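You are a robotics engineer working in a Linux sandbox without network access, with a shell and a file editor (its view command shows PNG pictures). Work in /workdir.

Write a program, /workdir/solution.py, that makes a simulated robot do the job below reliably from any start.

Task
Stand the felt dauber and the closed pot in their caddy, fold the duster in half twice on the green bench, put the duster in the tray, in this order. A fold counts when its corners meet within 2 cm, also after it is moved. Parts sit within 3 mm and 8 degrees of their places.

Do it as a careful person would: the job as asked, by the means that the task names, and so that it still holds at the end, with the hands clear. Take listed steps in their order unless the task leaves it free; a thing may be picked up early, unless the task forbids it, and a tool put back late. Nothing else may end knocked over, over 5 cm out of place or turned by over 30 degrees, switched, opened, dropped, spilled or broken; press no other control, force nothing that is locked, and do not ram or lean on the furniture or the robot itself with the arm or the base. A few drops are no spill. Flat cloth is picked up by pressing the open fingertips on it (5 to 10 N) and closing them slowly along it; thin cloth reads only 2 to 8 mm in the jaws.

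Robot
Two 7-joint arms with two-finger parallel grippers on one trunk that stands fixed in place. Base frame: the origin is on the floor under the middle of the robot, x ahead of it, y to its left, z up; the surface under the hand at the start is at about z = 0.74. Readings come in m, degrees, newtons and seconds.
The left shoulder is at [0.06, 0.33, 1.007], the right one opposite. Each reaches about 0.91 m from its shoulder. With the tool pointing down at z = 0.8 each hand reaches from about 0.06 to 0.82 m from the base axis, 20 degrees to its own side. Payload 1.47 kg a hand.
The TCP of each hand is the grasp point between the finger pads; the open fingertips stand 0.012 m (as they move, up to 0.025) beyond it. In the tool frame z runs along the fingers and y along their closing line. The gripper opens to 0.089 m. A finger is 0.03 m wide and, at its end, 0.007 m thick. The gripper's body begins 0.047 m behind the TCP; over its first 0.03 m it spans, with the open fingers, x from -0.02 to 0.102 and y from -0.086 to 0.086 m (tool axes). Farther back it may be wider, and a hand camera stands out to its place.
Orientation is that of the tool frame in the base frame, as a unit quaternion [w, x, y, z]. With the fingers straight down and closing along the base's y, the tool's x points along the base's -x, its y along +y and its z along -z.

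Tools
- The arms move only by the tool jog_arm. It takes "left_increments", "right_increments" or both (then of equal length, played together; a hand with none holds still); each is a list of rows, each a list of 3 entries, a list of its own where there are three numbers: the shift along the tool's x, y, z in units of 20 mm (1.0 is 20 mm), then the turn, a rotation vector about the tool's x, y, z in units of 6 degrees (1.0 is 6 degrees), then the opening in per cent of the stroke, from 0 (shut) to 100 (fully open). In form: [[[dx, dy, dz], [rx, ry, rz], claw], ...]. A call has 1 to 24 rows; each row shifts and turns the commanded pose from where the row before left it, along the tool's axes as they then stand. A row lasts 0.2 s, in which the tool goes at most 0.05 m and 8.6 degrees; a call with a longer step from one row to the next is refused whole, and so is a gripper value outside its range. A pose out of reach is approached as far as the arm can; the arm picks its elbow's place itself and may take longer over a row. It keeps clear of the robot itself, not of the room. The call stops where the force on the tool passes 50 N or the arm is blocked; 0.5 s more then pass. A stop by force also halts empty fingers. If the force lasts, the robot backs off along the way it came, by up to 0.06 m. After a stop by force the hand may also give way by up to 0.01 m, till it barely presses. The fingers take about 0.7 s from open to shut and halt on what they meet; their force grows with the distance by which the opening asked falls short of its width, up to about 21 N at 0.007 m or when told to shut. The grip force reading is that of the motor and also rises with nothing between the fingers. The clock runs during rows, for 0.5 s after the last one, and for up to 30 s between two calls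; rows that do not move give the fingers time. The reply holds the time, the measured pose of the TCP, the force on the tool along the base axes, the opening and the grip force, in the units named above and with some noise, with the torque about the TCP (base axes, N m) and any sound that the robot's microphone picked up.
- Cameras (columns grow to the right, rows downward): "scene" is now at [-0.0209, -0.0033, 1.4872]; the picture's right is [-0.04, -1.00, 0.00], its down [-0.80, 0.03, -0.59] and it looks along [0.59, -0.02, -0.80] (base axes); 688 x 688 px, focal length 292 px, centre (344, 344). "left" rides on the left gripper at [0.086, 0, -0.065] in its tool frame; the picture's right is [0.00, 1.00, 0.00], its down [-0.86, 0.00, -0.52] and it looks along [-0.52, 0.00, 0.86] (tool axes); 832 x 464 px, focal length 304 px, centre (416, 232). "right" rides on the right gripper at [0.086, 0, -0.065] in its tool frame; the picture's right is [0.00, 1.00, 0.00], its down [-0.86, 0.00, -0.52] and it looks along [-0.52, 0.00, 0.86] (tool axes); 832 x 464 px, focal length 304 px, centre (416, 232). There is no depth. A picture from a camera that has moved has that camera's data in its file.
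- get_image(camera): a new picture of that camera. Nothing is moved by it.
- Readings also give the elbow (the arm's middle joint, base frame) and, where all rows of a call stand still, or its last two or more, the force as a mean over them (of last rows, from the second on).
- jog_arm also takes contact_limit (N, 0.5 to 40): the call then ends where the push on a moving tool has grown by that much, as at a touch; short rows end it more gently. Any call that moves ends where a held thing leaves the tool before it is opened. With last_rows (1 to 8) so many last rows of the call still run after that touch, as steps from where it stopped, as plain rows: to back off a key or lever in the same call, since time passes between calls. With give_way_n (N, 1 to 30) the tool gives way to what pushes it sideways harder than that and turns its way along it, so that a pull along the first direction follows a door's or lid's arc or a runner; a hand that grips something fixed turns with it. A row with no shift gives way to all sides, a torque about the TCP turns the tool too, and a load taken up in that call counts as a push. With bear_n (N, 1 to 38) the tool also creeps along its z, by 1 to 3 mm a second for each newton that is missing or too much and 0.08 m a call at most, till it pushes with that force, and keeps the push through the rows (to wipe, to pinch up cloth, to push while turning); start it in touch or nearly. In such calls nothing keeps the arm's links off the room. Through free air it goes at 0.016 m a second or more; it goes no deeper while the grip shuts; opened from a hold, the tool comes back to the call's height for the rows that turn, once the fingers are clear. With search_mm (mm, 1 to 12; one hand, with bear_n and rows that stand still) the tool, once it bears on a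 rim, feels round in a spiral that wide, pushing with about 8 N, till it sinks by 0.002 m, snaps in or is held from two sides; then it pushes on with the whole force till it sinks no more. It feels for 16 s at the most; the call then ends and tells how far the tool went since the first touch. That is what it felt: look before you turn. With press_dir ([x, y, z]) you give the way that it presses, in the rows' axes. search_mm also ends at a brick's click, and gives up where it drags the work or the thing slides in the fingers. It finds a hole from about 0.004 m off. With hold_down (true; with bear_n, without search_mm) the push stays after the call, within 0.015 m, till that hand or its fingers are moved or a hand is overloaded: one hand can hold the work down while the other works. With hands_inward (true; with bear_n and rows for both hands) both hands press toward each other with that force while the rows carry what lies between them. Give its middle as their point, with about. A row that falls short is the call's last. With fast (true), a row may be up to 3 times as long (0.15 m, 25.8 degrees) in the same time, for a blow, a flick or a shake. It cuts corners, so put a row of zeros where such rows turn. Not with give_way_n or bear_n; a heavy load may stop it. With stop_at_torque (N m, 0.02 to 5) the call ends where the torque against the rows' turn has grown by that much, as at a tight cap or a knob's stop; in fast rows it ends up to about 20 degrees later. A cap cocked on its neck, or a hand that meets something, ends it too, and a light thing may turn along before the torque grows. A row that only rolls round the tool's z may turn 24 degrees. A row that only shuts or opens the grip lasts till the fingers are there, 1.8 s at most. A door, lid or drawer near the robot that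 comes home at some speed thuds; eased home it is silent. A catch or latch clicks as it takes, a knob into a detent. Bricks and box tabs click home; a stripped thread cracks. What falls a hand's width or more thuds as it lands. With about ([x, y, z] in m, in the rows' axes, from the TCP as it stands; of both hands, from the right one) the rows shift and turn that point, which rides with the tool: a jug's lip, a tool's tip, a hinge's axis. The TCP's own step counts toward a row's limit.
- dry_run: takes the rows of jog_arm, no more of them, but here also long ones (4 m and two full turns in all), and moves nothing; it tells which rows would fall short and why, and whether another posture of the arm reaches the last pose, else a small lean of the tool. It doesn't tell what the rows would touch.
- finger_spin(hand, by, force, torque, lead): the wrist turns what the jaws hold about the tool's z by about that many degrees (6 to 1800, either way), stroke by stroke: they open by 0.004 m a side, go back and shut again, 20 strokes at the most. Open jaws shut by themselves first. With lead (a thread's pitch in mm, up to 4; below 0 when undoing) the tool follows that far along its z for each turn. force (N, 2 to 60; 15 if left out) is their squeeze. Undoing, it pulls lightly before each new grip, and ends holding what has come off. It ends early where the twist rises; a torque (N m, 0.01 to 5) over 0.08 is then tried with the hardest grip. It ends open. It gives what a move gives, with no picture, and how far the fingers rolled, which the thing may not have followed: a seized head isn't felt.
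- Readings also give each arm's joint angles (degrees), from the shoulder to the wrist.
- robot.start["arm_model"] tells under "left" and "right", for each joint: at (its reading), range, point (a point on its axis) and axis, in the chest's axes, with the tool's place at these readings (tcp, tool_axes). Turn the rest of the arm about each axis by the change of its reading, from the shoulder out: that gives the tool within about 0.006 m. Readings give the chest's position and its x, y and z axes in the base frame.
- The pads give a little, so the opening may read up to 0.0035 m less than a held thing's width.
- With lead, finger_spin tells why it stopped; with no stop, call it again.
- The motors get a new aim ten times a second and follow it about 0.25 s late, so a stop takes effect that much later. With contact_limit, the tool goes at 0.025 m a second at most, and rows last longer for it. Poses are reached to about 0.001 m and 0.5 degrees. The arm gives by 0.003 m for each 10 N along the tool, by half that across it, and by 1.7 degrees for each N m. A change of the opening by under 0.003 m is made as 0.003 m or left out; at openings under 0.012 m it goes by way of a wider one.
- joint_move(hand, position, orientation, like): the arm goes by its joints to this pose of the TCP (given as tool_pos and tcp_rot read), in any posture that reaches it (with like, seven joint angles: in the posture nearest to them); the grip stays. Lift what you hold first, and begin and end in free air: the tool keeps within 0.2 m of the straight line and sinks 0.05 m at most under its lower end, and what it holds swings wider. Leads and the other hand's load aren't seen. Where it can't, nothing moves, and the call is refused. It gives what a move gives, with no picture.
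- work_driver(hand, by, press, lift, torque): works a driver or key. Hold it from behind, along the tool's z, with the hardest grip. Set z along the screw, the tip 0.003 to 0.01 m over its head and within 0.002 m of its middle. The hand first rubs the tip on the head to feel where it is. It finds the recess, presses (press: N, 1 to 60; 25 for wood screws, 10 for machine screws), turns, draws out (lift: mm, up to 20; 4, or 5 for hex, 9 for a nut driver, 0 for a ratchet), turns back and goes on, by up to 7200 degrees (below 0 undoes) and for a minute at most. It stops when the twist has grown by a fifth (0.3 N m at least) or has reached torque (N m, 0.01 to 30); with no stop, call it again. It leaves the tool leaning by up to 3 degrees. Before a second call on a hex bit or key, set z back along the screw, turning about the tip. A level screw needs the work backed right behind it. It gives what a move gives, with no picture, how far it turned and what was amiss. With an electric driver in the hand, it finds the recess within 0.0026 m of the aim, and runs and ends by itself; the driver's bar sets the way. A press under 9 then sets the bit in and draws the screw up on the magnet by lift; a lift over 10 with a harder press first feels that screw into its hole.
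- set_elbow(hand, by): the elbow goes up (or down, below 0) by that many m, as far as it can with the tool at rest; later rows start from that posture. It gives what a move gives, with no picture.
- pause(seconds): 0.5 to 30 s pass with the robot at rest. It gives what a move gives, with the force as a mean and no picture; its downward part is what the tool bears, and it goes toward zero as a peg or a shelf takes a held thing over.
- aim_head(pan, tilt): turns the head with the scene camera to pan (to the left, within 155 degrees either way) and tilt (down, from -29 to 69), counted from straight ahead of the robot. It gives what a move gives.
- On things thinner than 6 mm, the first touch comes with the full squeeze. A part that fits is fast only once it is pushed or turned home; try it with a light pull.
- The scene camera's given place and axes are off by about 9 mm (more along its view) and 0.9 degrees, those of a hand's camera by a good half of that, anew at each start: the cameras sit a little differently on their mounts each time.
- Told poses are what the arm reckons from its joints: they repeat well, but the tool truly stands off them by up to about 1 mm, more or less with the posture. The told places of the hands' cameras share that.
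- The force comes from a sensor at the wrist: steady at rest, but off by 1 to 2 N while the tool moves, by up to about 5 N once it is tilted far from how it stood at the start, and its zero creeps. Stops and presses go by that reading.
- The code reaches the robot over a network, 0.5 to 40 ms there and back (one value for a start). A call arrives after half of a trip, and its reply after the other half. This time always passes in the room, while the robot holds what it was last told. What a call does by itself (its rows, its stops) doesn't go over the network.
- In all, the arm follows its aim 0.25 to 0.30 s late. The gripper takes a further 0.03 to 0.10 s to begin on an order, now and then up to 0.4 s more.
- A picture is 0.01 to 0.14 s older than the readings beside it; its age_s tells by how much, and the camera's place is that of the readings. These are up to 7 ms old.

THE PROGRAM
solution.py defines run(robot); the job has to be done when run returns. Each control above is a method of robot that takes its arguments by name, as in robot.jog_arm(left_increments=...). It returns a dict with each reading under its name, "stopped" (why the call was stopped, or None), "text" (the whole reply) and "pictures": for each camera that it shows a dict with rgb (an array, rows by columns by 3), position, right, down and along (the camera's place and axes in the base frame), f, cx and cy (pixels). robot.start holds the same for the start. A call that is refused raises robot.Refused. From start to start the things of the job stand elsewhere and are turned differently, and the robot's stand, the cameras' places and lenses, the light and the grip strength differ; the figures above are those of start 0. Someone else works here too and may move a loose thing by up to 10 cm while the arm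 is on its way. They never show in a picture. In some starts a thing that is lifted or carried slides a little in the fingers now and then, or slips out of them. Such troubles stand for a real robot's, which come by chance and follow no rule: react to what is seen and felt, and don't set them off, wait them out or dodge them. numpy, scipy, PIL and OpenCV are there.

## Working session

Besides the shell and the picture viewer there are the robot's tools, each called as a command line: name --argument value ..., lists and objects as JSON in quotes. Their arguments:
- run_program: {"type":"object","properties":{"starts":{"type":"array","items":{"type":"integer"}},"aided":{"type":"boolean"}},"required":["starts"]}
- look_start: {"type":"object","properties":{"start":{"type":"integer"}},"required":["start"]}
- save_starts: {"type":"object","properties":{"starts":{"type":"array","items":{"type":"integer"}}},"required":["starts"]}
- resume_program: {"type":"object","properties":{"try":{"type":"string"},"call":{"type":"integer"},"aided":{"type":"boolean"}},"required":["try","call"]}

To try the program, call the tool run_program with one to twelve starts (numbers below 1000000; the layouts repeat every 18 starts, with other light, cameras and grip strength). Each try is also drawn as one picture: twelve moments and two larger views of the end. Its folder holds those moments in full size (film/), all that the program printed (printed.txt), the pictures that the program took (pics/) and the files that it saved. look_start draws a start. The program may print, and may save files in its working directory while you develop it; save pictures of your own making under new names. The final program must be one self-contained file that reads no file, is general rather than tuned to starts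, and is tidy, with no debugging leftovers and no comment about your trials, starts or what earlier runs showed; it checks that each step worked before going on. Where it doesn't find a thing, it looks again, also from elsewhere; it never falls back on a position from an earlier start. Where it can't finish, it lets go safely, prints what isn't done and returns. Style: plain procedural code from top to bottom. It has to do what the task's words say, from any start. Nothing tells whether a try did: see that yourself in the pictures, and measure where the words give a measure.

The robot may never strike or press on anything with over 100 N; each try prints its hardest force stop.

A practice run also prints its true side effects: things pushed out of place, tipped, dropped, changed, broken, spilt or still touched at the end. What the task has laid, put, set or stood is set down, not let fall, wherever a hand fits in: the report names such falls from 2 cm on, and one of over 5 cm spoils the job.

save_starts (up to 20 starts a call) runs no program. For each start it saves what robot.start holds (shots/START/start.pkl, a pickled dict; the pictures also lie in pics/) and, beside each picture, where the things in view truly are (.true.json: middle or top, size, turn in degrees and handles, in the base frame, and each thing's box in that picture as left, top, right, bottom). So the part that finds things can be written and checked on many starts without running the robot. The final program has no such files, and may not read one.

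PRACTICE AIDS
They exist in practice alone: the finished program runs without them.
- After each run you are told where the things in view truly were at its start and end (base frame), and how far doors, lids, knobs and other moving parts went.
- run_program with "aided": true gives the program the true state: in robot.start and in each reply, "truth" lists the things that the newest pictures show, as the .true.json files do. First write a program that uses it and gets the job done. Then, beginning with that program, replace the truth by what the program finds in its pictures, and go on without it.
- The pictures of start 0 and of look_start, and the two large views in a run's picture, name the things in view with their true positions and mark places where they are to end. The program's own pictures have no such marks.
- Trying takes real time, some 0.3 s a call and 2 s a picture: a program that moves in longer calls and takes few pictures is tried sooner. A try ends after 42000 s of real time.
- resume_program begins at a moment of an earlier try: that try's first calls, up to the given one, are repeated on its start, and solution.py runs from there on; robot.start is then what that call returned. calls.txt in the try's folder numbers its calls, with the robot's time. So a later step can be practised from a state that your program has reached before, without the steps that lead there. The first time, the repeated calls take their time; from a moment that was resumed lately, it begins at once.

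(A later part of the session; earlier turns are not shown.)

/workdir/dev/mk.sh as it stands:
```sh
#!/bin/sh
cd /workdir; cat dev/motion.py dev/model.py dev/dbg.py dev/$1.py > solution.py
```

View /workdir/dev/v.jpg

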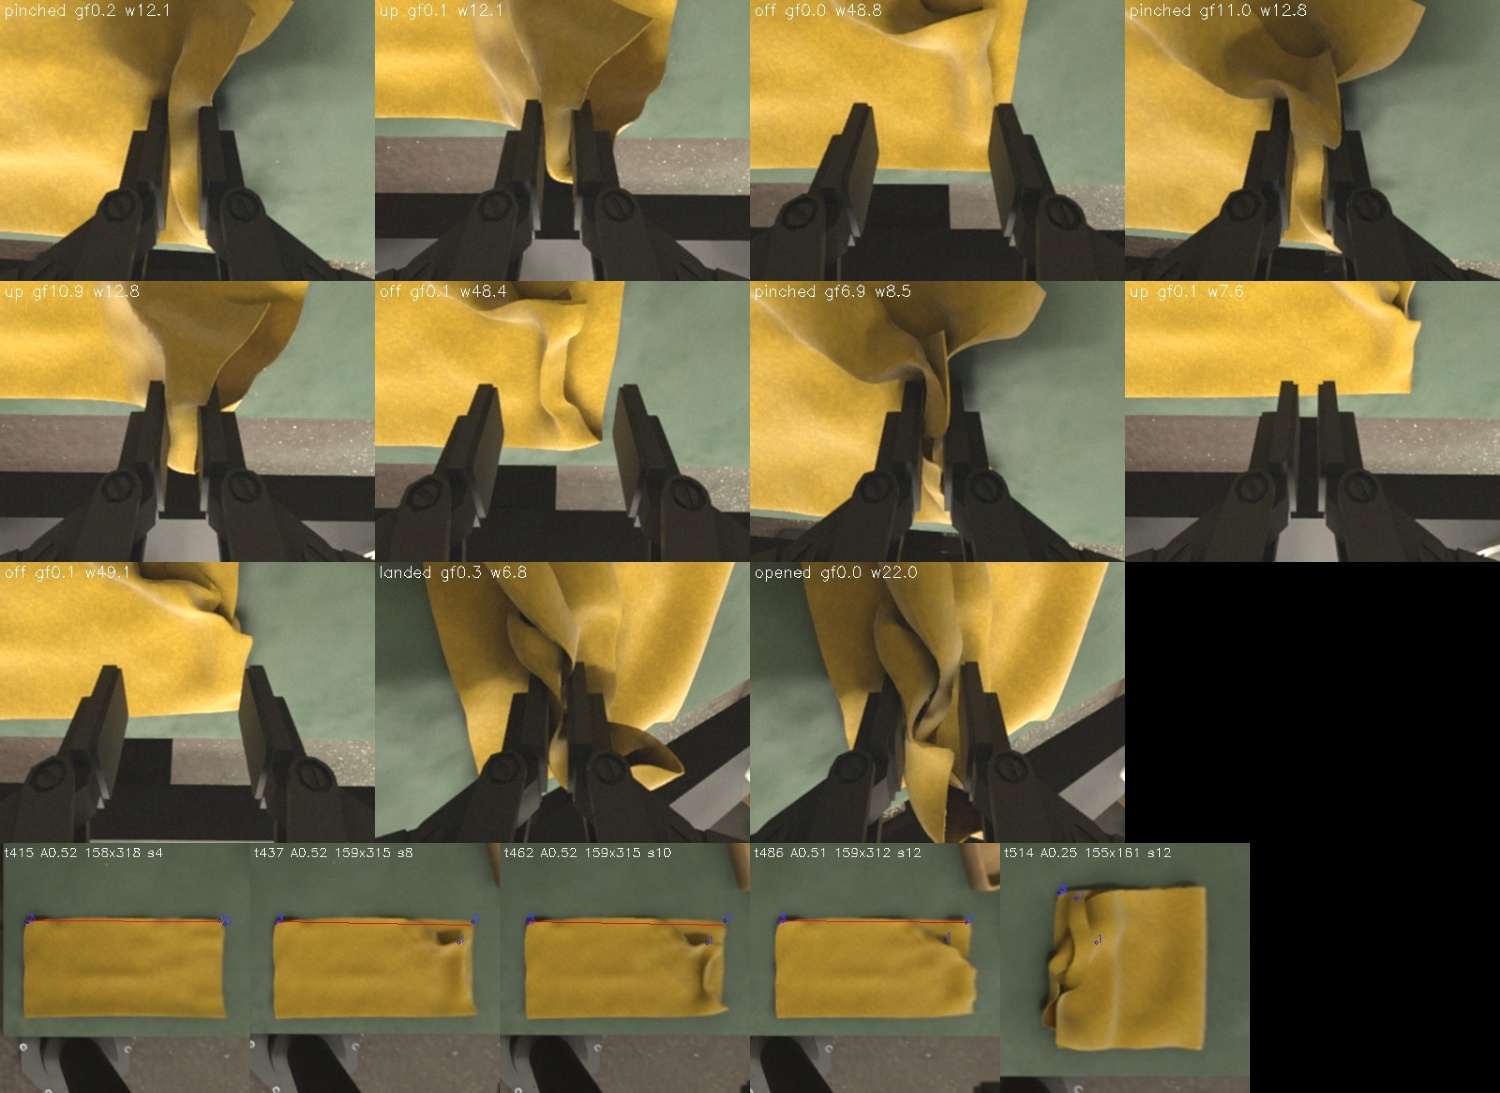

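```bash
cd /workdir; wc -l src/*.py; cat src/mk.sh; cat src/a_motion.py
```

```text
  200 src/a_motion.py
  226 src/b_sight.py
  136 src/c_parts.py
  325 src/d_cloth.py
   30 src/e_main.py
   93 src/z_dev.py
 1010 total
#!/bin/sh
cd /workdir/src
if [ "$1" = final ]; then cat [a-e]_*.py > ../solution.py; else cat [a-e]_*.py z_*.py $1 > ../solution.py; fi
python3 -m pyflakes ../solution.py 2>/dev/null || python3 -m py_compile ../solution.py
"""Stands the dauber and the closed pot in their caddy, folds the duster twice and lays it in the tray.

A pose is [x, y, z, yaw, lean x, lean y, opening]: the TCP in metres, the turn of the hand about the upright
and the lean of its fingertips in degrees, and the opening in per cent.
"""
import cv2
import numpy as np
from scipy.ndimage import gaussian_filter1d, minimum_filter1d
from scipy.optimize import least_squares
from scipy.spatial.transform import Rotation as Rot

BENCH = 0.74     # height of the bench
TIP = 0.025      # from the TCP to the tips of the shut fingers
STROKE = 0.0888  # full opening of the fingers
SIDE = {'left': 1, 'right': -1}
OTHER = {'left': 'right', 'right': 'left'}
S = {}    # the robot, its last reply and what has been measured
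AIM = {}  # the commanded pose of each hand
AT = {}   # where each rigid thing was last seen


def heading(degrees):
    return np.array([np.cos(np.radians(degrees)), np.sin(np.radians(degrees))])


def bearing(vector):
    return np.degrees(np.arctan2(vector[1], vector[0]))


def length(vector):
    return np.linalg.norm(vector, axis=-1)


def unit(vector):
    return vector / max(length(vector), 1e-9)


def nearest(angle, wanted, period=360):
    return wanted + (angle - wanted + period / 2) % period - period / 2


# ---------------------------------------------------------------- moving

def pos(hand):
    return np.array(S['reply'][hand + '_tool_pos'], float)


def width(hand):
    return S['reply'][hand + '_grip_width']


def frame(pose):
    """The tool's axes in a pose."""
    lean = Rot.from_rotvec(np.radians([pose[5], -pose[4], 0]))
    return (lean * Rot.from_euler('z', pose[3], degrees=True)).as_matrix() @ np.diag([-1., 1, -1])


def measured(hand):
    """The pose that the readings tell."""
    w, x, y, z = S['reply'][hand + '_tcp_rot']
    axes = Rot.from_quat([x, y, z, w]).as_matrix()
    lean = np.degrees(np.arccos(np.clip(-axes[2, 2], -1, 1))) * unit(axes[:2, 2])
    upright = Rot.from_rotvec(np.radians([-lean[1], lean[0], 0])).as_matrix() @ axes
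    return np.r_[pos(hand), nearest(bearing(-upright[:, 0]), AIM[hand][3]), lean, AIM[hand][6]]


def pose_of(hand, xy=None, z=None, yaw=None, lean=None, grip=None):
    """The hand's commanded pose with some entries changed."""
    pose = AIM[hand].copy()
    for value, entry in ((xy, slice(0, 2)), (z, 2), (yaw, 3), (lean, slice(4, 6)), (grip, 6)):
        if value is not None:
            pose[entry] = value
    return pose


def shoulder(hand):
    return S['chest'] + S['model'][hand]['point'][0]


def wrist_ray(hand, pose):
    return pose[:3] - 0.247 * frame(pose)[:, 2] - shoulder(hand)


def in_reach(hand, pose):
    return 0.235 < length(wrist_ray(hand, pose)) < 0.705


def leaned(hand, pose):
    """The pose with as much added lean as brings it within reach."""
    pose, away = pose.copy(), unit((pose[:3] - shoulder(hand))[:2])
    while not in_reach(hand, pose) and length(pose[4:6]) < 45:
        pose[4:6] += away * np.sign(length(wrist_ray(hand, pose)) - 0.5)
    return pose


def forward(hand, joints):
    """Elbow, TCP and tool axes at these joint angles."""
    model = S['model'][hand]
    turns = Rot.from_rotvec(np.array(model['axis']) * np.radians(joints - model['at'])[:, None]).as_matrix()
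    axes, shift, points = np.eye(3), S['chest'], []
    for turn, point in zip(turns, np.array(model['point'])):
        points.append(axes @ point + shift)
        shift = shift + axes @ (point - turn @ point)
        axes = axes @ turn
    return points[3], axes @ model['tcp'] + shift, axes @ np.array(model['tool_axes']).T


def posture(hand, pose):
    """Joint angles that reach the pose with the elbow swung outward, or None."""
    side, wanted, ray = SIDE[hand], frame(pose), unit(wrist_ray(hand, pose))
    outward = unit(side * np.cross([0, 0, 1], ray))
    normal = heading(-30) @ [outward, side * np.cross(ray, outward)]

    def miss(joints):
        elbow, tcp, axes = forward(hand, joints)
        return np.r_[tcp - pose[:3], 0.3 * Rot.from_matrix(wanted.T @ axes).as_rotvec(), 0.05 * (elbow - shoulder(hand)) @ normal]

    limits = np.array(S['model'][hand]['range']) + [6, -6]
    limits[1, 0] = 0
    guess = [-side * bearing(ray) - 60, 40, 70, 120, -35, 55, side * (pose[3] - bearing(ray)) - 155]
    solved = least_squares(miss, np.clip(guess, limits[:, 0] + 1, limits[:, 1] - 1), bounds=limits.T, x_scale=50, max_nfev=60)
    return solved.x if length(solved.fun[:6]) < 0.001 else None


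def swing(hand, pose):
    """Moves by the joints into a roomy posture. True if that was possible."""
    joints = posture(hand, pose)
    if joints is None:
        return False
    x, y, z, w = Rot.from_matrix(frame(pose)).as_quat()
    try:
        S['reply'] = S['robot'].joint_move(hand=hand, position=pose[:3].tolist(), orientation=[w, x, y, z], like=joints.tolist())
    except S['robot'].Refused:
        return False
    AIM[hand] = np.r_[pose[:6], AIM[hand][6]]
    if S['reply']['stopped']:
        AIM[hand] = measured(hand)
    return not S['reply']['stopped']


def play(paths, **options):
    """Runs equally long lists of poses, one row each. True if they were run to the end."""
    for first in range(0, len(next(iter(paths.values()))), 24):
        rows = {hand + '_increments': [] for hand in paths}
        for hand, poses in paths.items():
            for pose in poses[first:first + 24]:
                back = frame(AIM[hand]).T
                shift = back @ (pose[:3] - AIM[hand][:3]) / 0.02
                turn = np.degrees(Rot.from_matrix(back @ frame(pose)).as_rotvec()) / 6
                rows[hand + '_increments'].append([shift.tolist(), turn.tolist(), float(np.clip(pose[6], 0, 100))])
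                AIM[hand] = pose
        S['reply'] = S['robot'].jog_arm(**rows, **options)
        cut = S['reply']['stopped'] or 'out of reach' in S['reply']['text']
        for hand in paths:
            if cut or 'bear_n' in options or length(pos(hand) - AIM[hand][:3]) > 0.015:
                AIM[hand] = measured(hand)
        if cut:
            return False
    return True


def travel(ways, step=0.035, rest=0, **options):
    """Takes one hand, or both in step, through their lists of poses."""
    paths = {hand: [AIM[hand]] for hand in ways}
    for goals in zip(*ways.values()):
        changes = [goal - paths[hand][-1] for hand, goal in zip(ways, goals)]
        count = max(max(length(d[:3]) / step, (abs(d[3]) + length(d[4:6])) / 8, 1) for d in changes)
        for hand, goal in zip(ways, goals):
            paths[hand] += list(np.linspace(paths[hand][-1], goal, int(np.ceil(count - 1e-6)) + 1)[1:])
    return play({hand: path[1:] + [path[-1]] * rest for hand, path in paths.items()}, **options)


def move(hand, xy=None, z=None, yaw=None, lean=None, grip=None, **options):
    return travel({hand: [pose_of(hand, xy, z, yaw, lean, grip)]}, **options)


def rise(hand, z):
    """Lifts a hand that is lower than z. A stop that letting go has caused is passed over."""
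    for _ in range(2):
        if AIM[hand][2] < z - 0.005:
            travel({hand: [leaned(hand, pose_of(hand, z=z))]})


def hover(hand, xy, z, yaw, grip=None, lean=(0, 0)):
    """Takes an empty hand over everything on the bench to a pose. True if it got there."""
    goal = leaned(hand, pose_of(hand, xy, z, yaw, lean, grip))
    far = length(goal[:2] - AIM[hand][:2]) > 0.2 or abs(yaw - AIM[hand][3]) > 40
    level = max(z, 0.98 if far else 0.85)
    rise(hand, level)
    above = leaned(hand, pose_of(hand, xy, level, yaw, lean, grip))
    if far:
        swing(hand, above)
    return travel({hand: [above, goal]}) or travel({hand: [above, goal]})


def park(hand):
    """Takes a hand out of the other one's way."""
    spot = np.array([0.42, SIDE[hand] * 0.56])
    if length(AIM[hand][:2] - spot) > 0.02:
        hover(hand, spot, 1.06, 270 if hand == 'left' else -150, 100)
```

```bash
cd /workdir; cat src/d_cloth.py
```

```text
# ---------------------------------------------------------------- seeing the duster

EDGE = 0.31   # the duster's side
BLUR = 0.004  # by how much cloth looks wider than it is


def left_of(vector):
    return np.array([-vector[1], vector[0]])


def area(outline):
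    return np.sum(outline[:, 0] * np.roll(outline[:, 1], -1) - outline[:, 1] * np.roll(outline[:, 0], -1)) / 2


def mark_out():
    """Finds the middle of the free patch of bench between its left edge and the rigid things."""
    near, left = S['corner']
    right = others()[:, 1].max() + 0.005
    S['patch'] = np.array([max(near + 0.025, 0.32) + EDGE / 2, min((left + right) / 2, right + 0.19, left - 0.165)])


def trace_duster(view, centre, z):
    """The duster's outline at height z, as points 1 mm apart that run anticlockwise, or None."""
    colour, grid = chart(view, view['colour'], centre, 0.35, z, 0.001)
    (near, left), x, y = S['corner'], grid[..., 0], grid[..., 1]
    green = (x > near + 0.01) & (y < left - 0.01) & (y > others()[:, 1].max() + 0.01)
    yellow = np.where(green, colour[..., 0] - colour[..., 1] > 0.42, colour[..., 1] < -0.33) & (y < left + 0.06)
    yellow = cv2.morphologyEx(yellow.astype(np.uint8), cv2.MORPH_OPEN, np.ones((3, 3), np.uint8))
    contours = [c for c in cv2.findContours(yellow, cv2.RETR_EXTERNAL, cv2.CHAIN_APPROX_NONE)[0] if cv2.contourArea(c) > 5000]
    if not contours:
        return None
    columns, rows = max(contours, key=cv2.contourArea)[:, 0].T
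    points = gaussian_filter1d(grid[rows, columns, :2], 1.5, axis=0, mode='wrap')
    run = np.r_[0, np.cumsum(length(np.diff(points, axis=0)))]
    points = np.stack([np.interp(np.arange(0, run[-1], 0.001), run, axis) for axis in points.T], 1)
    return points if area(points) > 0 else points[::-1]


def see_duster(centre, z=1.12):
    """Looks for the duster, first round centre, till all of it is in view. Its outline, or None."""
    spots = [S['patch'], AT['tray'][:2], AT['caddy'][:2]]
    for _ in range(5):
        hand = 'left' if centre[1] > S['patch'][1] - 0.15 else 'right'
        park(OTHER[hand])
        hover(hand, centre + [0, 0.4 * (z - 0.895)], z, 180 * SIDE[hand] + 90, 100)
        view = look(hand)
        outline = trace_duster(view, centre, BENCH + 0.002)
        if outline is None:
            centre, spots, z = spots[0], spots[1:] + spots[:1], 1.12
            continue
        rows = project(view, np.c_[outline, np.full(len(outline), BENCH)])[:, 1]
        if 3 < rows.min() and rows.max() < 320:
            break
        centre, z = (outline.min(0) + outline.max(0)) / 2 + [0, 0.03 if rows.min() <= 3 else -0.03], 1.12
    return outline


def vertices(outline):
    """The outline's sharp points: their numbers, the angles there and the directions that halve them."""
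    ahead, behind = (bearing((np.roll(outline, k, 0) - outline).T) for k in (-25, 25))
    angle = (behind - ahead) % 360
    sharp = np.flatnonzero((angle == minimum_filter1d(angle, 41, mode='wrap')) & (angle < 150))
    return [(i, angle[i], heading(ahead[i] + angle[i] / 2)) for i in sharp]


def cramped(spot):
    return length(others()[:, :2] - spot).min() < 0.035


def by_hand(a, b):
    """Two spots in the order left hand, right hand."""
    return (a, b) if heading(60) @ (a - b) > 0 else (b, a)


def strain(hand, spot):
    """By how many degrees the hand has to lean to reach a spot on the bench."""
    return length(leaned(hand, pose_of(hand, spot, BENCH + TIP, 0, (0, 0)))[4:6])


def best_edge(outline):
    """The two vertices, in anticlockwise order, that look most like the ends of one of the duster's edges, or None."""
    choices = [(6, None)]
    points = [v for v in vertices(outline) if not cramped(outline[v[0]] + 0.03 * v[2])]
    for a in points:
        for b in points:
            ends, chord = outline[[a[0], b[0]]], outline[b[0]] - outline[a[0]]
            if 0.2 < length(chord) < EDGE + 0.05:
                between = np.roll(outline, -a[0], 0)[:(b[0] - a[0]) % len(outline)]
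                bulge = abs((between - ends[0]) @ left_of(unit(chord))).max()
                flaw = abs(length(chord) - EDGE) / 0.03 + (abs(a[1] - 92) + abs(b[1] - 92)) / 30 + bulge / 0.02
                flaw += sum(map(strain, SIDE, by_hand(*ends))) / 8 + 0.7 * left_of(unit(chord)) @ S['trailing']
                flaw += 1.5 * sum(length(ends - tried).max() < 0.04 for tried in S['in vain'])
                choices.append((flaw, (a, b)))
    return min(choices, key=lambda choice: choice[0])[1]


def sides_of(outline):
    """The middles of the four sides of a duster that lies as a rectangle, anticlockwise, and how far its outline strays from them."""
    box = cv2.boxPoints(cv2.minAreaRect((outline * 1000).astype(np.float32))).astype(float) / 1000
    box = box if area(box) > 0 else box[::-1]
    middles, stray = [], 0
    for a, b in zip(box, np.roll(box, -1, 0)):
        along, inward = (outline - (a + b) / 2) @ unit(b - a), (outline - a) @ left_of(unit(b - a))
        side = (abs(along) < length(b - a) / 2 - 0.02) & (inward < np.ptp(inward) / 2)
        middles.append((a + b) / 2 + np.median(inward[side]) * left_of(unit(b - a)))
        stray = max(stray, np.ptp(inward[side]))
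    return np.array(middles), stray


def lies_as(outline, long, short, slack):
    """True if the outline is a rectangle of about these measures."""
    middles, stray = sides_of(outline)
    measures = np.sort(length(middles[:2] - middles[2:])) - BLUR
    return stray < 2 * slack and (abs(measures - [short, long]) < slack).all()


# ---------------------------------------------------------------- handling the duster

def has_cloth(hand):
    return 0.0008 <= width(hand) < 0.03


def touch(hands, opening):
    travel({hand: [pose_of(hand, z=BENCH + 0.055, grip=opening)] for hand in hands})
    for hand in hands:
        move(hand, z=BENCH + 0.008, step=0.005, contact_limit=3)


def pinch(hands, opening):
    """Presses the open fingertips on the cloth and closes them along it. True if each hand has it."""
    touch(hands, opening)
    play({hand: [pose_of(hand, grip=opening * share) for share in np.r_[1, 1, np.linspace(1, 0, 7), 0, 0]] for hand in hands}, bear_n=7)
    return all(map(has_cloth, hands))


def pinch_edge(hand, edge, inward, depth, thickness, shut=0):
    """Pins all layers with one finger and pushes their edge up to it with the other. True if the hand has them."""
    span = depth + 0.006
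    yaw = nearest(bearing(inward) + 90, 180 * SIDE[hand], 180)
    park(OTHER[hand])
    hover(hand, edge + inward * (depth - span / 2), 0.85, yaw, span / STROKE * 100, np.degrees(thickness / span) * inward)
    touch([hand], span / STROKE * 100)
    play({hand: [AIM[hand]] * 4}, bear_n=9)
    pinned = AIM[hand][:2] + inward * span / 2
    play({hand: [pose_of(hand, pinned - inward * gap / 2, lean=np.degrees(thickness / max(gap, 0.02)) * inward, grip=gap / STROKE * 100)
                 for gap in np.r_[np.linspace(span, shut, 9)[1:], shut, shut]]}, bear_n=9)
    return has_cloth(hand)


def release(hands, opening=30):
    """Opens the fingers where they are and lifts them clear."""
    travel({hand: [pose_of(hand, grip=opening)] for hand in hands}, rest=1)
    for hand in hands:
        rise(hand, 0.86)


def drape(hand, end, way):
    """Lowers cloth that hangs from one hand along a slope, so that it trails behind the hand, and lets go."""
    steps = ((-0.2, AIM[hand][2]), (-0.12, min(AIM[hand][2], 0.92)), (0, BENCH + 0.035))
    for _ in range(2):
        if travel({hand: [leaned(hand, pose_of(hand, end + s * way, z, lean=(0, 0))) for s, z in steps]}, 0.025) or not has_cloth(hand):
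            break
    release([hand])
    S['trailing'] = np.zeros(2)


def abandon():
    """After a grip is lost: lays down on the patch what a hand still holds."""
    keeper = next((hand for hand in SIDE if has_cloth(hand) and AIM[hand][2] > 0.8), None)
    release([hand for hand in SIDE if hand != keeper])
    if keeper:
        park(OTHER[keeper])
        drape(keeper, S['patch'] - [0.11, 0], heading(180))


def pair_turn():
    return nearest(bearing(AIM['left'] - AIM['right']), 60)


def take_pair(a, b, opening, twist=0):
    """Pinches the cloth at two spots, one with each hand. True if both have it."""
    a, b = by_hand(a, b)
    turn = nearest(bearing(a - b), 60)
    there = (hover('left', a, 0.85, turn + 180 + twist, opening) and hover('right', b - [0, 0.15], 0.85, turn - 180 + twist, opening)
             and hover('right', b, 0.85, AIM['right'][3]))
    return there and pinch(SIDE, opening)


def carry_pair(steps, span=None, step=0.025):
    """Moves both hands as one through steps of (middle, z, turn, opening). True if they got through."""
    span, now = span or length((AIM['left'] - AIM['right'])[:2]), pair_turn()
    return travel({hand: [leaned(hand, pose_of(hand, middle + side * span / 2 * heading(turn), z, AIM[hand][3] + turn - now, (0, 0), grip))
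                          for middle, z, turn, grip in steps] for hand, side in SIDE.items()}, step)


def lift_pair(first, spot, z):
    """Lifts the cloth to the first height, then on to z over a spot, with the hands side by side."""
    middle, turn = (AIM['left'] + AIM['right'])[:2] / 2, pair_turn()
    steps = [(middle + t * (spot - middle), first + (z - first) * min(1.5 * t, 1), turn + t * (90 - turn), 0) for t in np.linspace(0, 1, 7)]
    return carry_pair(steps + steps[-1:] * 3) and all(map(has_cloth, SIDE))


def stretch():
    """Draws the hands apart till the cloth between them is taut. The span to go on with, or None if a hand has lost it."""
    travel({hand: [pose_of(hand, (AIM[hand][0], S['patch'][1] + side * 0.2))] for hand, side in SIDE.items()}, 0.005, contact_limit=2.5)
    return length((pos('left') - pos('right'))[:2]) - 0.005 if all(map(has_cloth, SIDE)) else None


def spread(outline, a, b):
    """Takes the duster by two vertices, stretches it in the air and draws it down flat on the patch."""
    inward = left_of(unit(outline[b[0]] - outline[a[0]]))
    spots = [outline[i] + 0.029 * halving - 0.004 * inward + 0.006 * unit(outline[j] - outline[i]) for (i, _, halving), j in ((a, b[0]), (b, a[0]))]
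    if not take_pair(*spots, 55, -90):
        return release(SIDE)
    way = heading(0 if inward[0] < -0.5 else 180)
    end = S['patch'] + 0.135 * way
    span = lift_pair(0.82, end - 0.3 * way, 1.07) and stretch()
    slope = ((-0.31, 1.05), (-0.28, 1.0), (-0.03, 0.785), (0, 0.769))
    if not (span and carry_pair([(end + s * way, z, 90, 0) for s, z in slope], span)):
        return abandon()
    shares = np.r_[0, 0, np.linspace(0, 1, 6), 1]
    out = {hand: heading(nearest(AIM[hand][3] + 90, bearing(way + [0, side]), 180)) for hand, side in SIDE.items()}
    play({hand: [pose_of(hand, AIM[hand][:2] + 0.024 * share * out[hand], grip=55 * share) for share in shares] for hand in SIDE})
    release(SIDE, 55)
    S['trailing'] = -way


def shake_out(outline):
    """Lifts the duster by one vertex, so that it falls open, and lays it on the patch."""
    spots = [outline[i] + 0.025 * halving for i, _, halving in sorted(vertices(outline), key=lambda v: v[1])]
    spot = next((spot for spot in spots if not cramped(spot)), outline.mean(0))
    hand = min(SIDE, key=lambda hand: length(spot - shoulder(hand)[:2]))
    park(OTHER[hand])
    if not (hover(hand, spot, 0.85, 180 * SIDE[hand], 50) and pinch([hand], 50)):
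        return release([hand])
    rise(hand, 1.15)
    drape(hand, S['patch'] - [0.11, 0], heading(180))


def fold_sheet(outline):
    """Lifts the flat duster along its middle line, so that the halves hang together, and lays it down as a strip."""
    middles = sides_of(outline)[0]
    a, b = middles[np.argmax(abs(middles[:2, 0] - middles[2:, 0]))::2]
    if not take_pair(a + 0.018 * unit(b - a), b + 0.018 * unit(a - b), 50):
        return release(SIDE)
    way = heading(180)
    end = S['patch'] + 0.14 * way
    span = lift_pair(0.925, end - 0.22 * way, 0.925) and stretch()
    slope = ((-0.21, 0.905), (-0.17, 0.885), (-0.12, 0.85), (-0.06, 0.8), (-0.02, 0.775), (0, 0.772))
    if not (span and carry_pair([(end + s * way, z, 90, 0) for s, z in slope], span, 0.02)):
        return abandon()
    for _ in range(2):
        if carry_pair([(end + s * way, z, 90, 20) for s, z in ((0, 0.772), (0, 0.776), (0.04, 0.782), (0.04, 0.86))], step=0.02):
            break
    S['trailing'] = -way


def fold_strip(outline):
    """Takes both layers at the strip's right end and carries them over in an arc to its left end."""
    middles = sides_of(outline)[0]
    first = np.argmax(length(middles[:2] - middles[2:]))
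    start, goal = sorted(middles[first::2], key=lambda middle: middle[1])
    way, depth = unit(goal - start), 0.042
    if not pinch_edge('left', start, way, depth, 0.0015, S.get('shut', 0)):
        return release(['left'])
    radius = (length(goal - start) - S.get('short', 0)) / 2 - depth

    def tips_at(s, height, lean, grip=AIM['left'][6]):
        tcp = TIP * heading(90 - lean) + [s, height]
        return pose_of('left', start + tcp[0] * way, BENCH + 0.002 + tcp[1], lean=-lean * way, grip=grip)

    arc = [tips_at(*radius * heading(180 - a) + [depth + radius, 0], np.interp(a, [60, 150], [0, 30])) for a in np.r_[15:151:15, 162, 172]]
    if travel({'left': arc}, 0.02):
        s = depth + 2 * radius
        mark('landed')
        travel({'left': [tips_at(s, 0.016, 30, 25)] * 3}, 0.02)
        mark('opened')
        travel({'left': [tips_at(s + 0.025, 0.055, 30, 25), tips_at(s + 0.025, 0.08, 0, 25)]}, 0.02)
    release(['left'])
    S['open side'] = way


def fold_duster():
    """Spreads the duster and folds it twice, starting over where a step has gone wrong. Its outline when folded, or None."""
    folds, S['trailing'], S['in vain'], last = 0, np.zeros(2), [], None
    for _ in range(11):
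        outline = see_duster(S['patch'] + [-0.06, 0.08], 0.97) if folds == 2 else see_duster(S['patch'])
        if outline is None:
            return None
        if last and area(outline) < min(last[1] + 0.1 * EDGE ** 2, 0.75 * EDGE ** 2) or last and abs(area(outline) - last[1]) < 0.0005:
            S['in vain'].append(last[0])
        last = None
        if folds == 2 and lies_as(outline, EDGE / 2, EDGE / 2, 0.016):
            return outline
        if folds and lies_as(outline, EDGE, EDGE / 2, 0.008):
            fold_strip(outline)
            folds = 2
        elif lies_as(outline, EDGE, EDGE, 0.013) and area(outline) > 0.98 * EDGE ** 2:
            fold_sheet(outline)
            folds = 1
        elif edge := best_edge(outline):
            spread(outline, *edge)
            folds, last = 0, (outline[[edge[0][0], edge[1][0]]], area(outline))
        else:
            shake_out(outline)
            folds = 0
    return None


def lay_in_tray(outline):
    """Takes the folded duster by its last crease and draws it over the rim into the tray."""
    middles = sides_of(outline)[0]
    crease = np.argmin(middles @ S['open side'])
    inward = unit(middles[crease - 2] - middles[crease])
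    if not pinch_edge('right', middles[crease], inward, 0.05, 0.003):
        return release(['right'])
    way = heading(nearest(AT['tray'][3], -90, 90))
    yaw = AIM['right'][3] + nearest(bearing(way) - bearing(-inward), 0)
    steps = [pose_of('right', AIM['right'][:2] + s * inward, z, lean=(0, 0)) for s, z in ((0.01, 0.8), (0.04, 0.95))]
    slope = ((-0.13, 0.95), (-0.13, 0.95), (-0.1, 0.92), (-0.04, 0.86), (0.02, 0.81), (0.05, 0.79), (0.06, 0.778))
    steps += [pose_of('right', AT['tray'][:2] + s * way, z, yaw, (0, 0)) for s, z in slope]
    travel({'right': [leaned('right', pose) for pose in steps]}, 0.018)
    release(['right'], 25)
```

```bash
cd /workdir; cat src/b_sight.py; cat src/c_parts.py
```

```text
# ---------------------------------------------------------------- seeing

FOCAL, CENTRE = 303.6, np.array([415.5, 231.5])
CAMERA_AT = np.array([0.086, 0, -0.0645])
CAMERA_AXES = Rot.from_euler('y', -31.13, degrees=True).as_matrix() @ np.array([[0., -1, 0], [1, 0, 0], [0, 0, 1]])
# Edges of an open finger in the tool frame (mm): from, to, samples, side that is brighter.
FINGER_EDGES = [((16.25, -51.25, 9), (16.25, -51.25, -3), 8, -1), ((8.4, -58.1, -8), (8.4, -58.1, -23), 12, -1),
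                ((15.57, -51, 10.29), (15.57, -48, 10.29), 5, 1), ((11, -44.4, 10.75), (-8, -44.4, 10.75), 10, 1),
                ((-14.28, -44.4, 5), (-14.28, -44.4, -21), 16, 1)]
# Colours as log(red / green), log(blue / green), log(green), less those of the green bench; and their spread.
CLAY = (0.60, -0.21, -0.15), (0.13, 0.13, 0.45)
WAX = (0.30, -0.38, 0.40), (0.10, 0.15, 0.35)
PALE = (0.24, -0.09, 0.45), (0.08, 0.10, 0.35)
WALNUT = (0.37, -0.03, -0.40), (0.10, 0.10, 0.35)
BEECH = (0.37, -0.19, 0.30), (0.09, 0.10, 0.40)
GREEN = (0, 0, 0), (0.08, 0.10, 0.80)


def turned(profile):
    """Points on a turned part with this profile (height, radius in mm)."""
    a = np.linspace(0, 2 * np.pi, 48, endpoint=False)
    return np.vstack([np.c_[r * np.cos(a), r * np.sin(a), 0 * a + h] for h, r in profile]) / 1000


def block(length, breadth, height):
    """Points along the edges of a block that stands on the origin."""
    t = np.linspace(-0.46, 0.46, 20)
    edges = [np.c_[t, 0 * t + s] for s in (-0.5, 0.5)] + [np.c_[0 * t + s, t] for s in (-0.5, 0.5)]
    return np.vstack([np.c_[edge * [length, breadth], 0 * t + h] for edge in edges for h in (0, height)])


DAUBER = turned([(0, 10.5), (2, 12), (12.5, 12), (48, 10), (51, 8.5), (54, 5)])
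# For each thing: its shape, its colour, its size across and the turn after which it looks the same.
THINGS = {'dauber': (DAUBER, PALE, 0.024, 0),
          'lying dauber': (DAUBER[:, [2, 1, 0]] + [-0.027, 0, 0.011], PALE, 0.024, 360),
          'pot': (turned([(0, 23.5), (1, 24.5), (37, 24.5), (38, 23.7)]), CLAY, 0.049, 0),
          'lid': (turned([(0, 28), (12, 28), (15, 24), (30, 9)]), CLAY, 0.056, 0),
          'caddy': (block(0.135, 0.068, 0.016), WALNUT, 0.07, 180),
          'tray': (block(0.21, 0.21, 0.03), BEECH, 0.19, 90)}
# Where the foot of each part belongs, in the caddy's axes.
SEATS = {'dauber': (0.043, 0, 0.004), 'pot': (-0.0276, 0, 0.004), 'lid': (-0.0276, 0, 0.034)}
HOLE = 0.012  # depth of the caddy's holes


def sample(image, uv):
    uv = np.asarray(uv, np.float32)
    flat = uv.reshape(-1, uv.shape[-2], 2)
    return cv2.remap(image, flat, None, cv2.INTER_LINEAR, borderMode=cv2.BORDER_REPLICATE).reshape(uv.shape[:-1] + image.shape[2:])


def project(view, points):
    q = (points - view['at']) @ view['axes']
    return q[..., :2] / np.maximum(q[..., 2:], 1e-3) * FOCAL + CENTRE


def step_along(image, uv, normals, reach):
    """Where the image rises most steeply along each normal, and by how much."""
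    s = np.arange(-reach, reach + 0.01, 0.25)
    line = uv[:, None] + normals[:, None] * s[:, None]
    rise = sample(image, line + 0.75 * normals[:, None]) - sample(image, line - 0.75 * normals[:, None])
    i, k = np.arange(len(uv)), np.clip(rise.argmax(1), 1, len(s) - 2)
    a, b, c = rise[i, k - 1], rise[i, k], rise[i, k + 1]
    return uv + normals * (s[k] + np.clip((a - c) / np.minimum(a - 2 * b + c, -1e-9) / 8, -0.25, 0.25))[:, None], b


def mounted(mount):
    return {'at': CAMERA_AT + mount[:3], 'axes': Rot.from_rotvec(mount[3:]).as_matrix() @ CAMERA_AXES}


def find_mount(rgb):
    """How a hand camera truly sits on its gripper, from where it sees the open fingers."""
    lines = [(np.linspace(a, b, n) * [1, s, 1] / 1000, s * side) for s in (1, -1) for a, b, n, side in FINGER_EDGES]
    points = np.vstack([line for line, _ in lines])
    ahead = np.vstack([line + side * (line[1] - line[0]) / 4 for line, side in lines])

    def edges(mount):
        uv = project(mounted(mount), points)
        along = project(mounted(mount), ahead) - uv
        return uv, along[:, ::-1] * [1, -1] / np.linalg.norm(along, axis=1, keepdims=True)

    grey = cv2.GaussianBlur(rgb.astype(np.float32).mean(2), (0, 0), 0.8)
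    soft = np.log(cv2.GaussianBlur(grey, (0, 0), 1.2) + 10)
    shifts = np.stack(np.meshgrid(*[np.arange(-0.016, 0.0161, 0.001)] * 3), -1).reshape(-1, 3)
    normals, scores = edges(np.zeros(6))[1], []
    for part in np.array_split(shifts, 4):
        uv = project(mounted(np.zeros(6)), points - part[:, None])
        scores.extend(np.clip(sample(soft, uv + 2.5 * normals) - sample(soft, uv - 2.5 * normals), -0.3, 0.3).mean(1))
    mount = np.r_[shifts[np.argmax(scores)], 0, 0, 0]
    for reach in (5, 3, 2):
        uv, normals = edges(mount)
        seen, rise = step_along(grey, uv, normals, reach)
        miss = lambda m: np.r_[np.clip(rise / 8, 0, 1) * ((project(mounted(m), points) - seen) * normals).sum(1), 49 * m[3:]]
        mount = least_squares(miss, mount, loss='cauchy', f_scale=0.4, x_scale=[0.001] * 3 + [0.003] * 3).x
    return mount


def colours(rgb):
    log = np.log(cv2.GaussianBlur(rgb.astype(np.float32), (0, 0), 1.0) + 4)
    return np.dstack([log[..., 0] - log[..., 1], log[..., 2] - log[..., 1], log[..., 1]])


def like(colour, kind):
    return np.exp(-0.5 * (((colour - np.float32(kind[0])) / np.float32(kind[1])) ** 2).sum(-1))


def bench_colour(rgb):
    """The commonest colour among the least red ones."""
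    pixels = colours(rgb)[::4, ::4].reshape(-1, 3)
    colour = np.median(pixels[pixels[:, 0] < np.percentile(pixels[:, 0], 10)], 0)
    for _ in range(3):
        colour = np.median(pixels[like(pixels - colour, GREEN) > 0.5], 0)
    return colour


def look(hand):
    """A new view from the hand's camera: its place, its axes and its colours."""
    picture = S['robot'].get_image(camera=hand)['pictures'][hand]
    tool = np.array([picture['right'], picture['down'], picture['along']]).T @ CAMERA_AXES.T
    camera = mounted(S[hand + ' mount'])
    return {'at': pos(hand) + tool @ camera['at'], 'axes': tool @ camera['axes'],
            'colour': colours(picture['rgb']) - S[hand + ' green']}


def chart(view, image, centre, half, z, cell):
    """An image of the view, redrawn as a map of the plane at height z; and the places of the map's cells."""
    steps = np.arange(-half, half, cell)
    grid = np.stack(np.meshgrid(centre[0] + steps, centre[1] + steps, [z], indexing='ij'), -1)[:, :, 0]
    return cv2.remap(image, project(view, grid).astype(np.float32), None, cv2.INTER_LINEAR), grid


def placed(points, place):
    """A place is [x, y, z of the foot, turn]."""
    c, s = heading(place[3])
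    return points @ np.array([[c, s, 0], [-s, c, 0], [0, 0, 1]]) + place[:3]


def outline(view, name, place):
    """The points of a thing that lie on its outline in the view, their pixels and their outward normals."""
    points = THINGS[name][0].copy()
    if abs(place[2] - BENCH - SEATS['pot'][2]) < 0.001:
        points[:, 2] = np.maximum(points[:, 2], HOLE)
    uv = project(view, placed(points, place))
    hull = cv2.convexHull(uv.astype(np.float32))[:, 0].astype(float)
    normals = (np.roll(hull, -1, 0) - hull)[:, ::-1] * [1, -1]
    normals /= np.linalg.norm(normals, axis=1, keepdims=True) + 1e-9
    beyond = uv @ normals.T - (hull * normals).sum(1)
    on = beyond.max(1) > -0.25
    return points[on], uv[on], normals[beyond[on].argmax(1)]


def pixels_per_mm(view, place):
    return FOCAL / 1000 / max((place[:3] - view['at']) @ view['axes'][:, 2], 0.03)


def match(view, name, place):
    """How well the view shows that thing at that place, from below 0 to about 1."""
    _, uv, normals = outline(view, name, place)
    gap = 1.5 + 1.5 * pixels_per_mm(view, place)
    inside, outside = (like(sample(view['colour'], uv + s * gap * normals), THINGS[name][1]) ** 0.25 for s in (-1, 1))
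    seen = (np.abs(uv - CENTRE) < CENTRE).all(1)
    score = np.mean(seen * np.minimum(inside, 2 * (inside - outside)).clip(-0.5))
    if name in ('pot', 'lid'):
        top = placed(turned([(33 if name == 'pot' else 18, 11)]), place)
        colour = sample(view['colour'], project(view, top))
        wax = np.mean(like(colour, WAX) > like(colour, CLAY))
        score *= np.clip(3 * wax if name == 'pot' else 1 - 3 * wax, 0.2, 1)
    return score


def fit(view, name, place):
    """Moves the place till the thing's outline lies on the edges of the picture."""
    free = [0, 1, 3] if THINGS[name][3] else [0, 1]
    place, scale = np.array(place, float), pixels_per_mm(view, np.array(place))
    cool = view['colour'] @ np.float32([-1, 0, -0.5 if 'dauber' in name else 0])
    for reach in (3 + 7 * scale, 2 + 3 * scale, 2.5):
        points, uv, normals = outline(view, name, place)
        seen, rise = step_along(cool, uv, normals, reach)
        weight = np.clip(rise / 0.06, 0, 1) * (np.abs(uv - CENTRE) < CENTRE - 3).all(1)

        def miss(x):
            trial = place.copy()
            trial[free] += x[:-1]
            return np.r_[weight * (((project(view, placed(points, trial)) - seen) * normals).sum(1) + x[-1]), 2 * x[-1], 0.01 * x[:-1]]

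        place[free] += least_squares(miss, np.zeros(len(free) + 1), loss='soft_l1', f_scale=0.5, x_scale=[0.001, 0.001, 1, 1][:len(free) + 1]).x[:-1]
    return place


def orient_caddy(view, place):
    """Of the caddy's two ways round, the one that puts its small hole on a dark spot, or the one known already."""
    if 'caddy' in AT:
        return np.r_[place[:3], nearest(place[3], AT['caddy'][3], 180)]
    rings = np.array([turned([(16, radius)]) + [SEATS['dauber'][0], 0, 0] for radius in (9, 17)])
    ways = [place, place + [0, 0, 0, 180]]
    return max(ways, key=lambda way: np.diff(sample(view['colour'], project(view, placed(rings, way)))[..., 2].mean(1))[0])


def find(view, name, centre, half, foot=BENCH):
    """The place of a thing within half metres of centre, or None."""
    points, colour, size, period = THINGS[name]
    likeness = like(view['colour'], colour) ** 0.5
    if name == 'pot':
        likeness = np.maximum(likeness, like(view['colour'], WAX) ** 0.5)
    likeness, grid = chart(view, likeness, centre, half + size, foot + points[:, 2].max() / 2, 0.002)
    blob = cv2.GaussianBlur(likeness, (0, 0), size / 0.006) - 0.7 * cv2.GaussianBlur(likeness, (0, 0), size / 0.0025)
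    peaks = np.argwhere((blob == cv2.dilate(blob, np.ones((9, 9)))) & (blob > 0.03) & (np.abs(grid[..., :2] - centre[:2]) < half + size / 2).all(-1))
    best = (0.5, None)
    for spot in [grid[i, j] for i, j in sorted(peaks, key=lambda p: -blob[tuple(p)])[:5]] + [centre]:
        shifts = np.arange(-3, 4) * size / 10 if period else [0]
        trials = [np.r_[spot[:2] + [dx, dy], foot, turn] for turn in range(0, max(period, 1), 15) for dx in shifts for dy in shifts]
        place = fit(view, name, fit(view, name, max(trials, key=lambda t: match(view, name, t))))
        best = max(best, (match(view, name, place), place), key=lambda b: b[0])
    return orient_caddy(view, best[1]) if name == 'caddy' and best[1] is not None else best[1]


def find_bench(view):
    """The green bench's near edge (x) and left edge (y)."""
    green, grid = chart(view, (like(view['colour'], GREEN) > 0.2).astype(np.uint8), (0.5, 0), 0.7, BENCH, 0.002)
    green = cv2.morphologyEx(green, cv2.MORPH_OPEN, np.ones((5, 5), np.uint8))
    _, labels, stats, _ = cv2.connectedComponentsWithStats(green)
    bench = labels == 1 + stats[1:, cv2.CC_STAT_AREA].argmax()
    near = np.where(bench, grid[..., 0], 9).min(0)
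    left = np.where(bench, grid[..., 1], -9).max(1)
    return np.array([np.percentile(near[near < 9], 30) + 0.008, np.percentile(left[left > -9], 70) - 0.011])


# ---------------------------------------------------------------- dauber, pot and lid

# For each part: the height of the grip over its foot, its width there and the opening to come down with.
GRIPS = {'dauber': (0.047, 0.019, 50), 'pot': (0.041, 0.049, 80), 'lid': (0.045, 0.018, 50)}
YAW = {'left': 255, 'right': -90}


def survey(names, first=0):
    """Looks over the bench, stretch by stretch, till these things are found. True if all are."""
    park('left')
    missing = set(names)
    for offset in np.roll([(0.15, -0.44), (0.1, -0.56), (0.2, -0.26), (0.36, -0.42), (0.06, -0.36), (0.3, -0.6)], -first, 0):
        spot = S['corner'] + offset
        hover('right', (max(spot[0], 0.32), spot[1]), 1.05, -90, 100)
        view = look('right')
        for name in sorted(missing):
            place = find(view, name, spot, 0.2)
            if place is not None:
                AT[name] = place
                missing.remove(name)
        if not missing:
            return True
    return False


def inspect(hand, name, yaw):
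    """Comes nearer to a part and finds it anew, till it is where it was expected. True if it is."""
    for z in (0.95, 0.87, 0.87, 0.87):
        hover(hand, AT[name][:2], z, yaw, 100)
        place = find(look(hand), name, AT[name], 0.04, AT[name][2])
        if place is None:
            return False
        shift, AT[name] = length((place - AT[name])[:2]), place
        if z < 0.9 and shift < 0.008:
            return True
    return False


def seat_of(name):
    return placed(np.array(SEATS[name]), AT['caddy'])


def others(name=None):
    """Points on the rigid things besides this one."""
    return np.vstack([placed(THINGS[other][0], AT[other]) for other in AT if other != name])


def choose_grip(name):
    """A hand that reaches the part and its seat, and a yaw at which the fingers have room."""
    near = others(name) - AT[name][:3]
    near = near[near[:, 2] > 0.02, :2]
    choices = []
    for hand in ('right', 'left'):
        for turn in (0, -30, 30, -60, 60, -90):
            yaw = YAW[hand] + turn
            crowd = np.sum((abs(near @ heading(yaw)) < 0.022) & (abs(near @ heading(yaw + 90)) < GRIPS[name][2] / 200 * STROKE + 0.02))
            lean = sum(length(leaned(hand, pose_of(hand, spot[:2], BENCH + 0.05, yaw, (0, 0)))[4:6]) for spot in (AT[name], seat_of(name)))
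            choices.append((lean + crowd, len(choices), hand, yaw))
    return min(choices)[2:]


def holds(hand, name):
    return abs(width(hand) - GRIPS[name][1]) < 0.006


def pick(hand, name):
    """Comes down on a standing part and grips it. True if it is held."""
    height, _, opening = GRIPS[name]
    move(hand, AT[name][:2], AT[name][2] + height + 0.05, grip=opening, rest=1)
    if move(hand, z=AT[name][2] + height, lean=(0, 0), step=0.005, contact_limit=4):
        move(hand, grip=0)
    return holds(hand, name)


def let_go(hand, name):
    move(hand, grip=(GRIPS[name][1] + 0.014) / STROKE * 100, rest=1)
    rise(hand, 0.86)


def carry(hand, name, spot):
    """Carries the held part just over what is in the way, to above a spot. True if it is still held."""
    points, way = others(name), spot[:2] - AIM[hand][:2]
    along = np.clip((points[:, :2] - AIM[hand][:2]) @ unit(way), 0, length(way))
    in_way = length(points[:, :2] - AIM[hand][:2] - np.outer(along, unit(way))) < THINGS[name][2] / 2 + 0.012
    z = np.max(points[in_way, 2], initial=spot[2] + 0.012) + 0.012 + GRIPS[name][0]
    travel({hand: [pose_of(hand, z=z), pose_of(hand, spot[:2], z, YAW[hand], (0, 0))]}, step=0.02, rest=1)
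    return holds(hand, name)


def insert(hand, name):
    """Lowers the held part into its seat, feeling for it if need be. True if it has sunk in."""
    home = seat_of(name)[2] + GRIPS[name][0]
    if move(hand, z=home - 0.006, step=0.005, contact_limit=4):
        return False
    if pos(hand)[2] < home + 0.016:
        play({hand: [AIM[hand]] * 8}, bear_n=10)
        if pos(hand)[2] > home + 0.003:
            play({hand: [AIM[hand]] * 3}, bear_n=10, search_mm=6)
    return pos(hand)[2] < home + 0.003


def seated(hand, name):
    """Looks at the caddy from above. True if the part is seen in its seat."""
    for _ in range(2):
        hover(hand, seat_of('pot')[:2] / 2 + seat_of('dauber')[:2] / 2, 0.9, YAW[hand], 100)
        view = look(hand)
        caddy = find(view, 'caddy', AT['caddy'], 0.04)
        if caddy is not None:
            AT['caddy'] = caddy
            seat = seat_of(name)
            place = find(view, name, seat, 0.02, seat[2])
            if place is not None:
                AT[name] = place
            return place is not None and length(place[:2] - seat[:2]) < 0.004
        if not survey(['caddy']):
            return False
    return False


def stow(name):
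    """Brings a part to its seat. True once it is seen there."""
    for attempt in range(6):
        hand, yaw = choose_grip(name)
        park(OTHER[hand])
        if seated(hand, name):
            return True
        if not inspect(hand, name, yaw):
            survey([name], attempt)
            continue
        start = AT[name].copy()
        if pick(hand, name) and carry(hand, name, seat_of(name)) and not insert(hand, name) and carry(hand, name, start):
            move(hand, z=start[2] + GRIPS[name][0] - 0.01, step=0.005, contact_limit=4)
        let_go(hand, name)
    return seated(hand, name)
```

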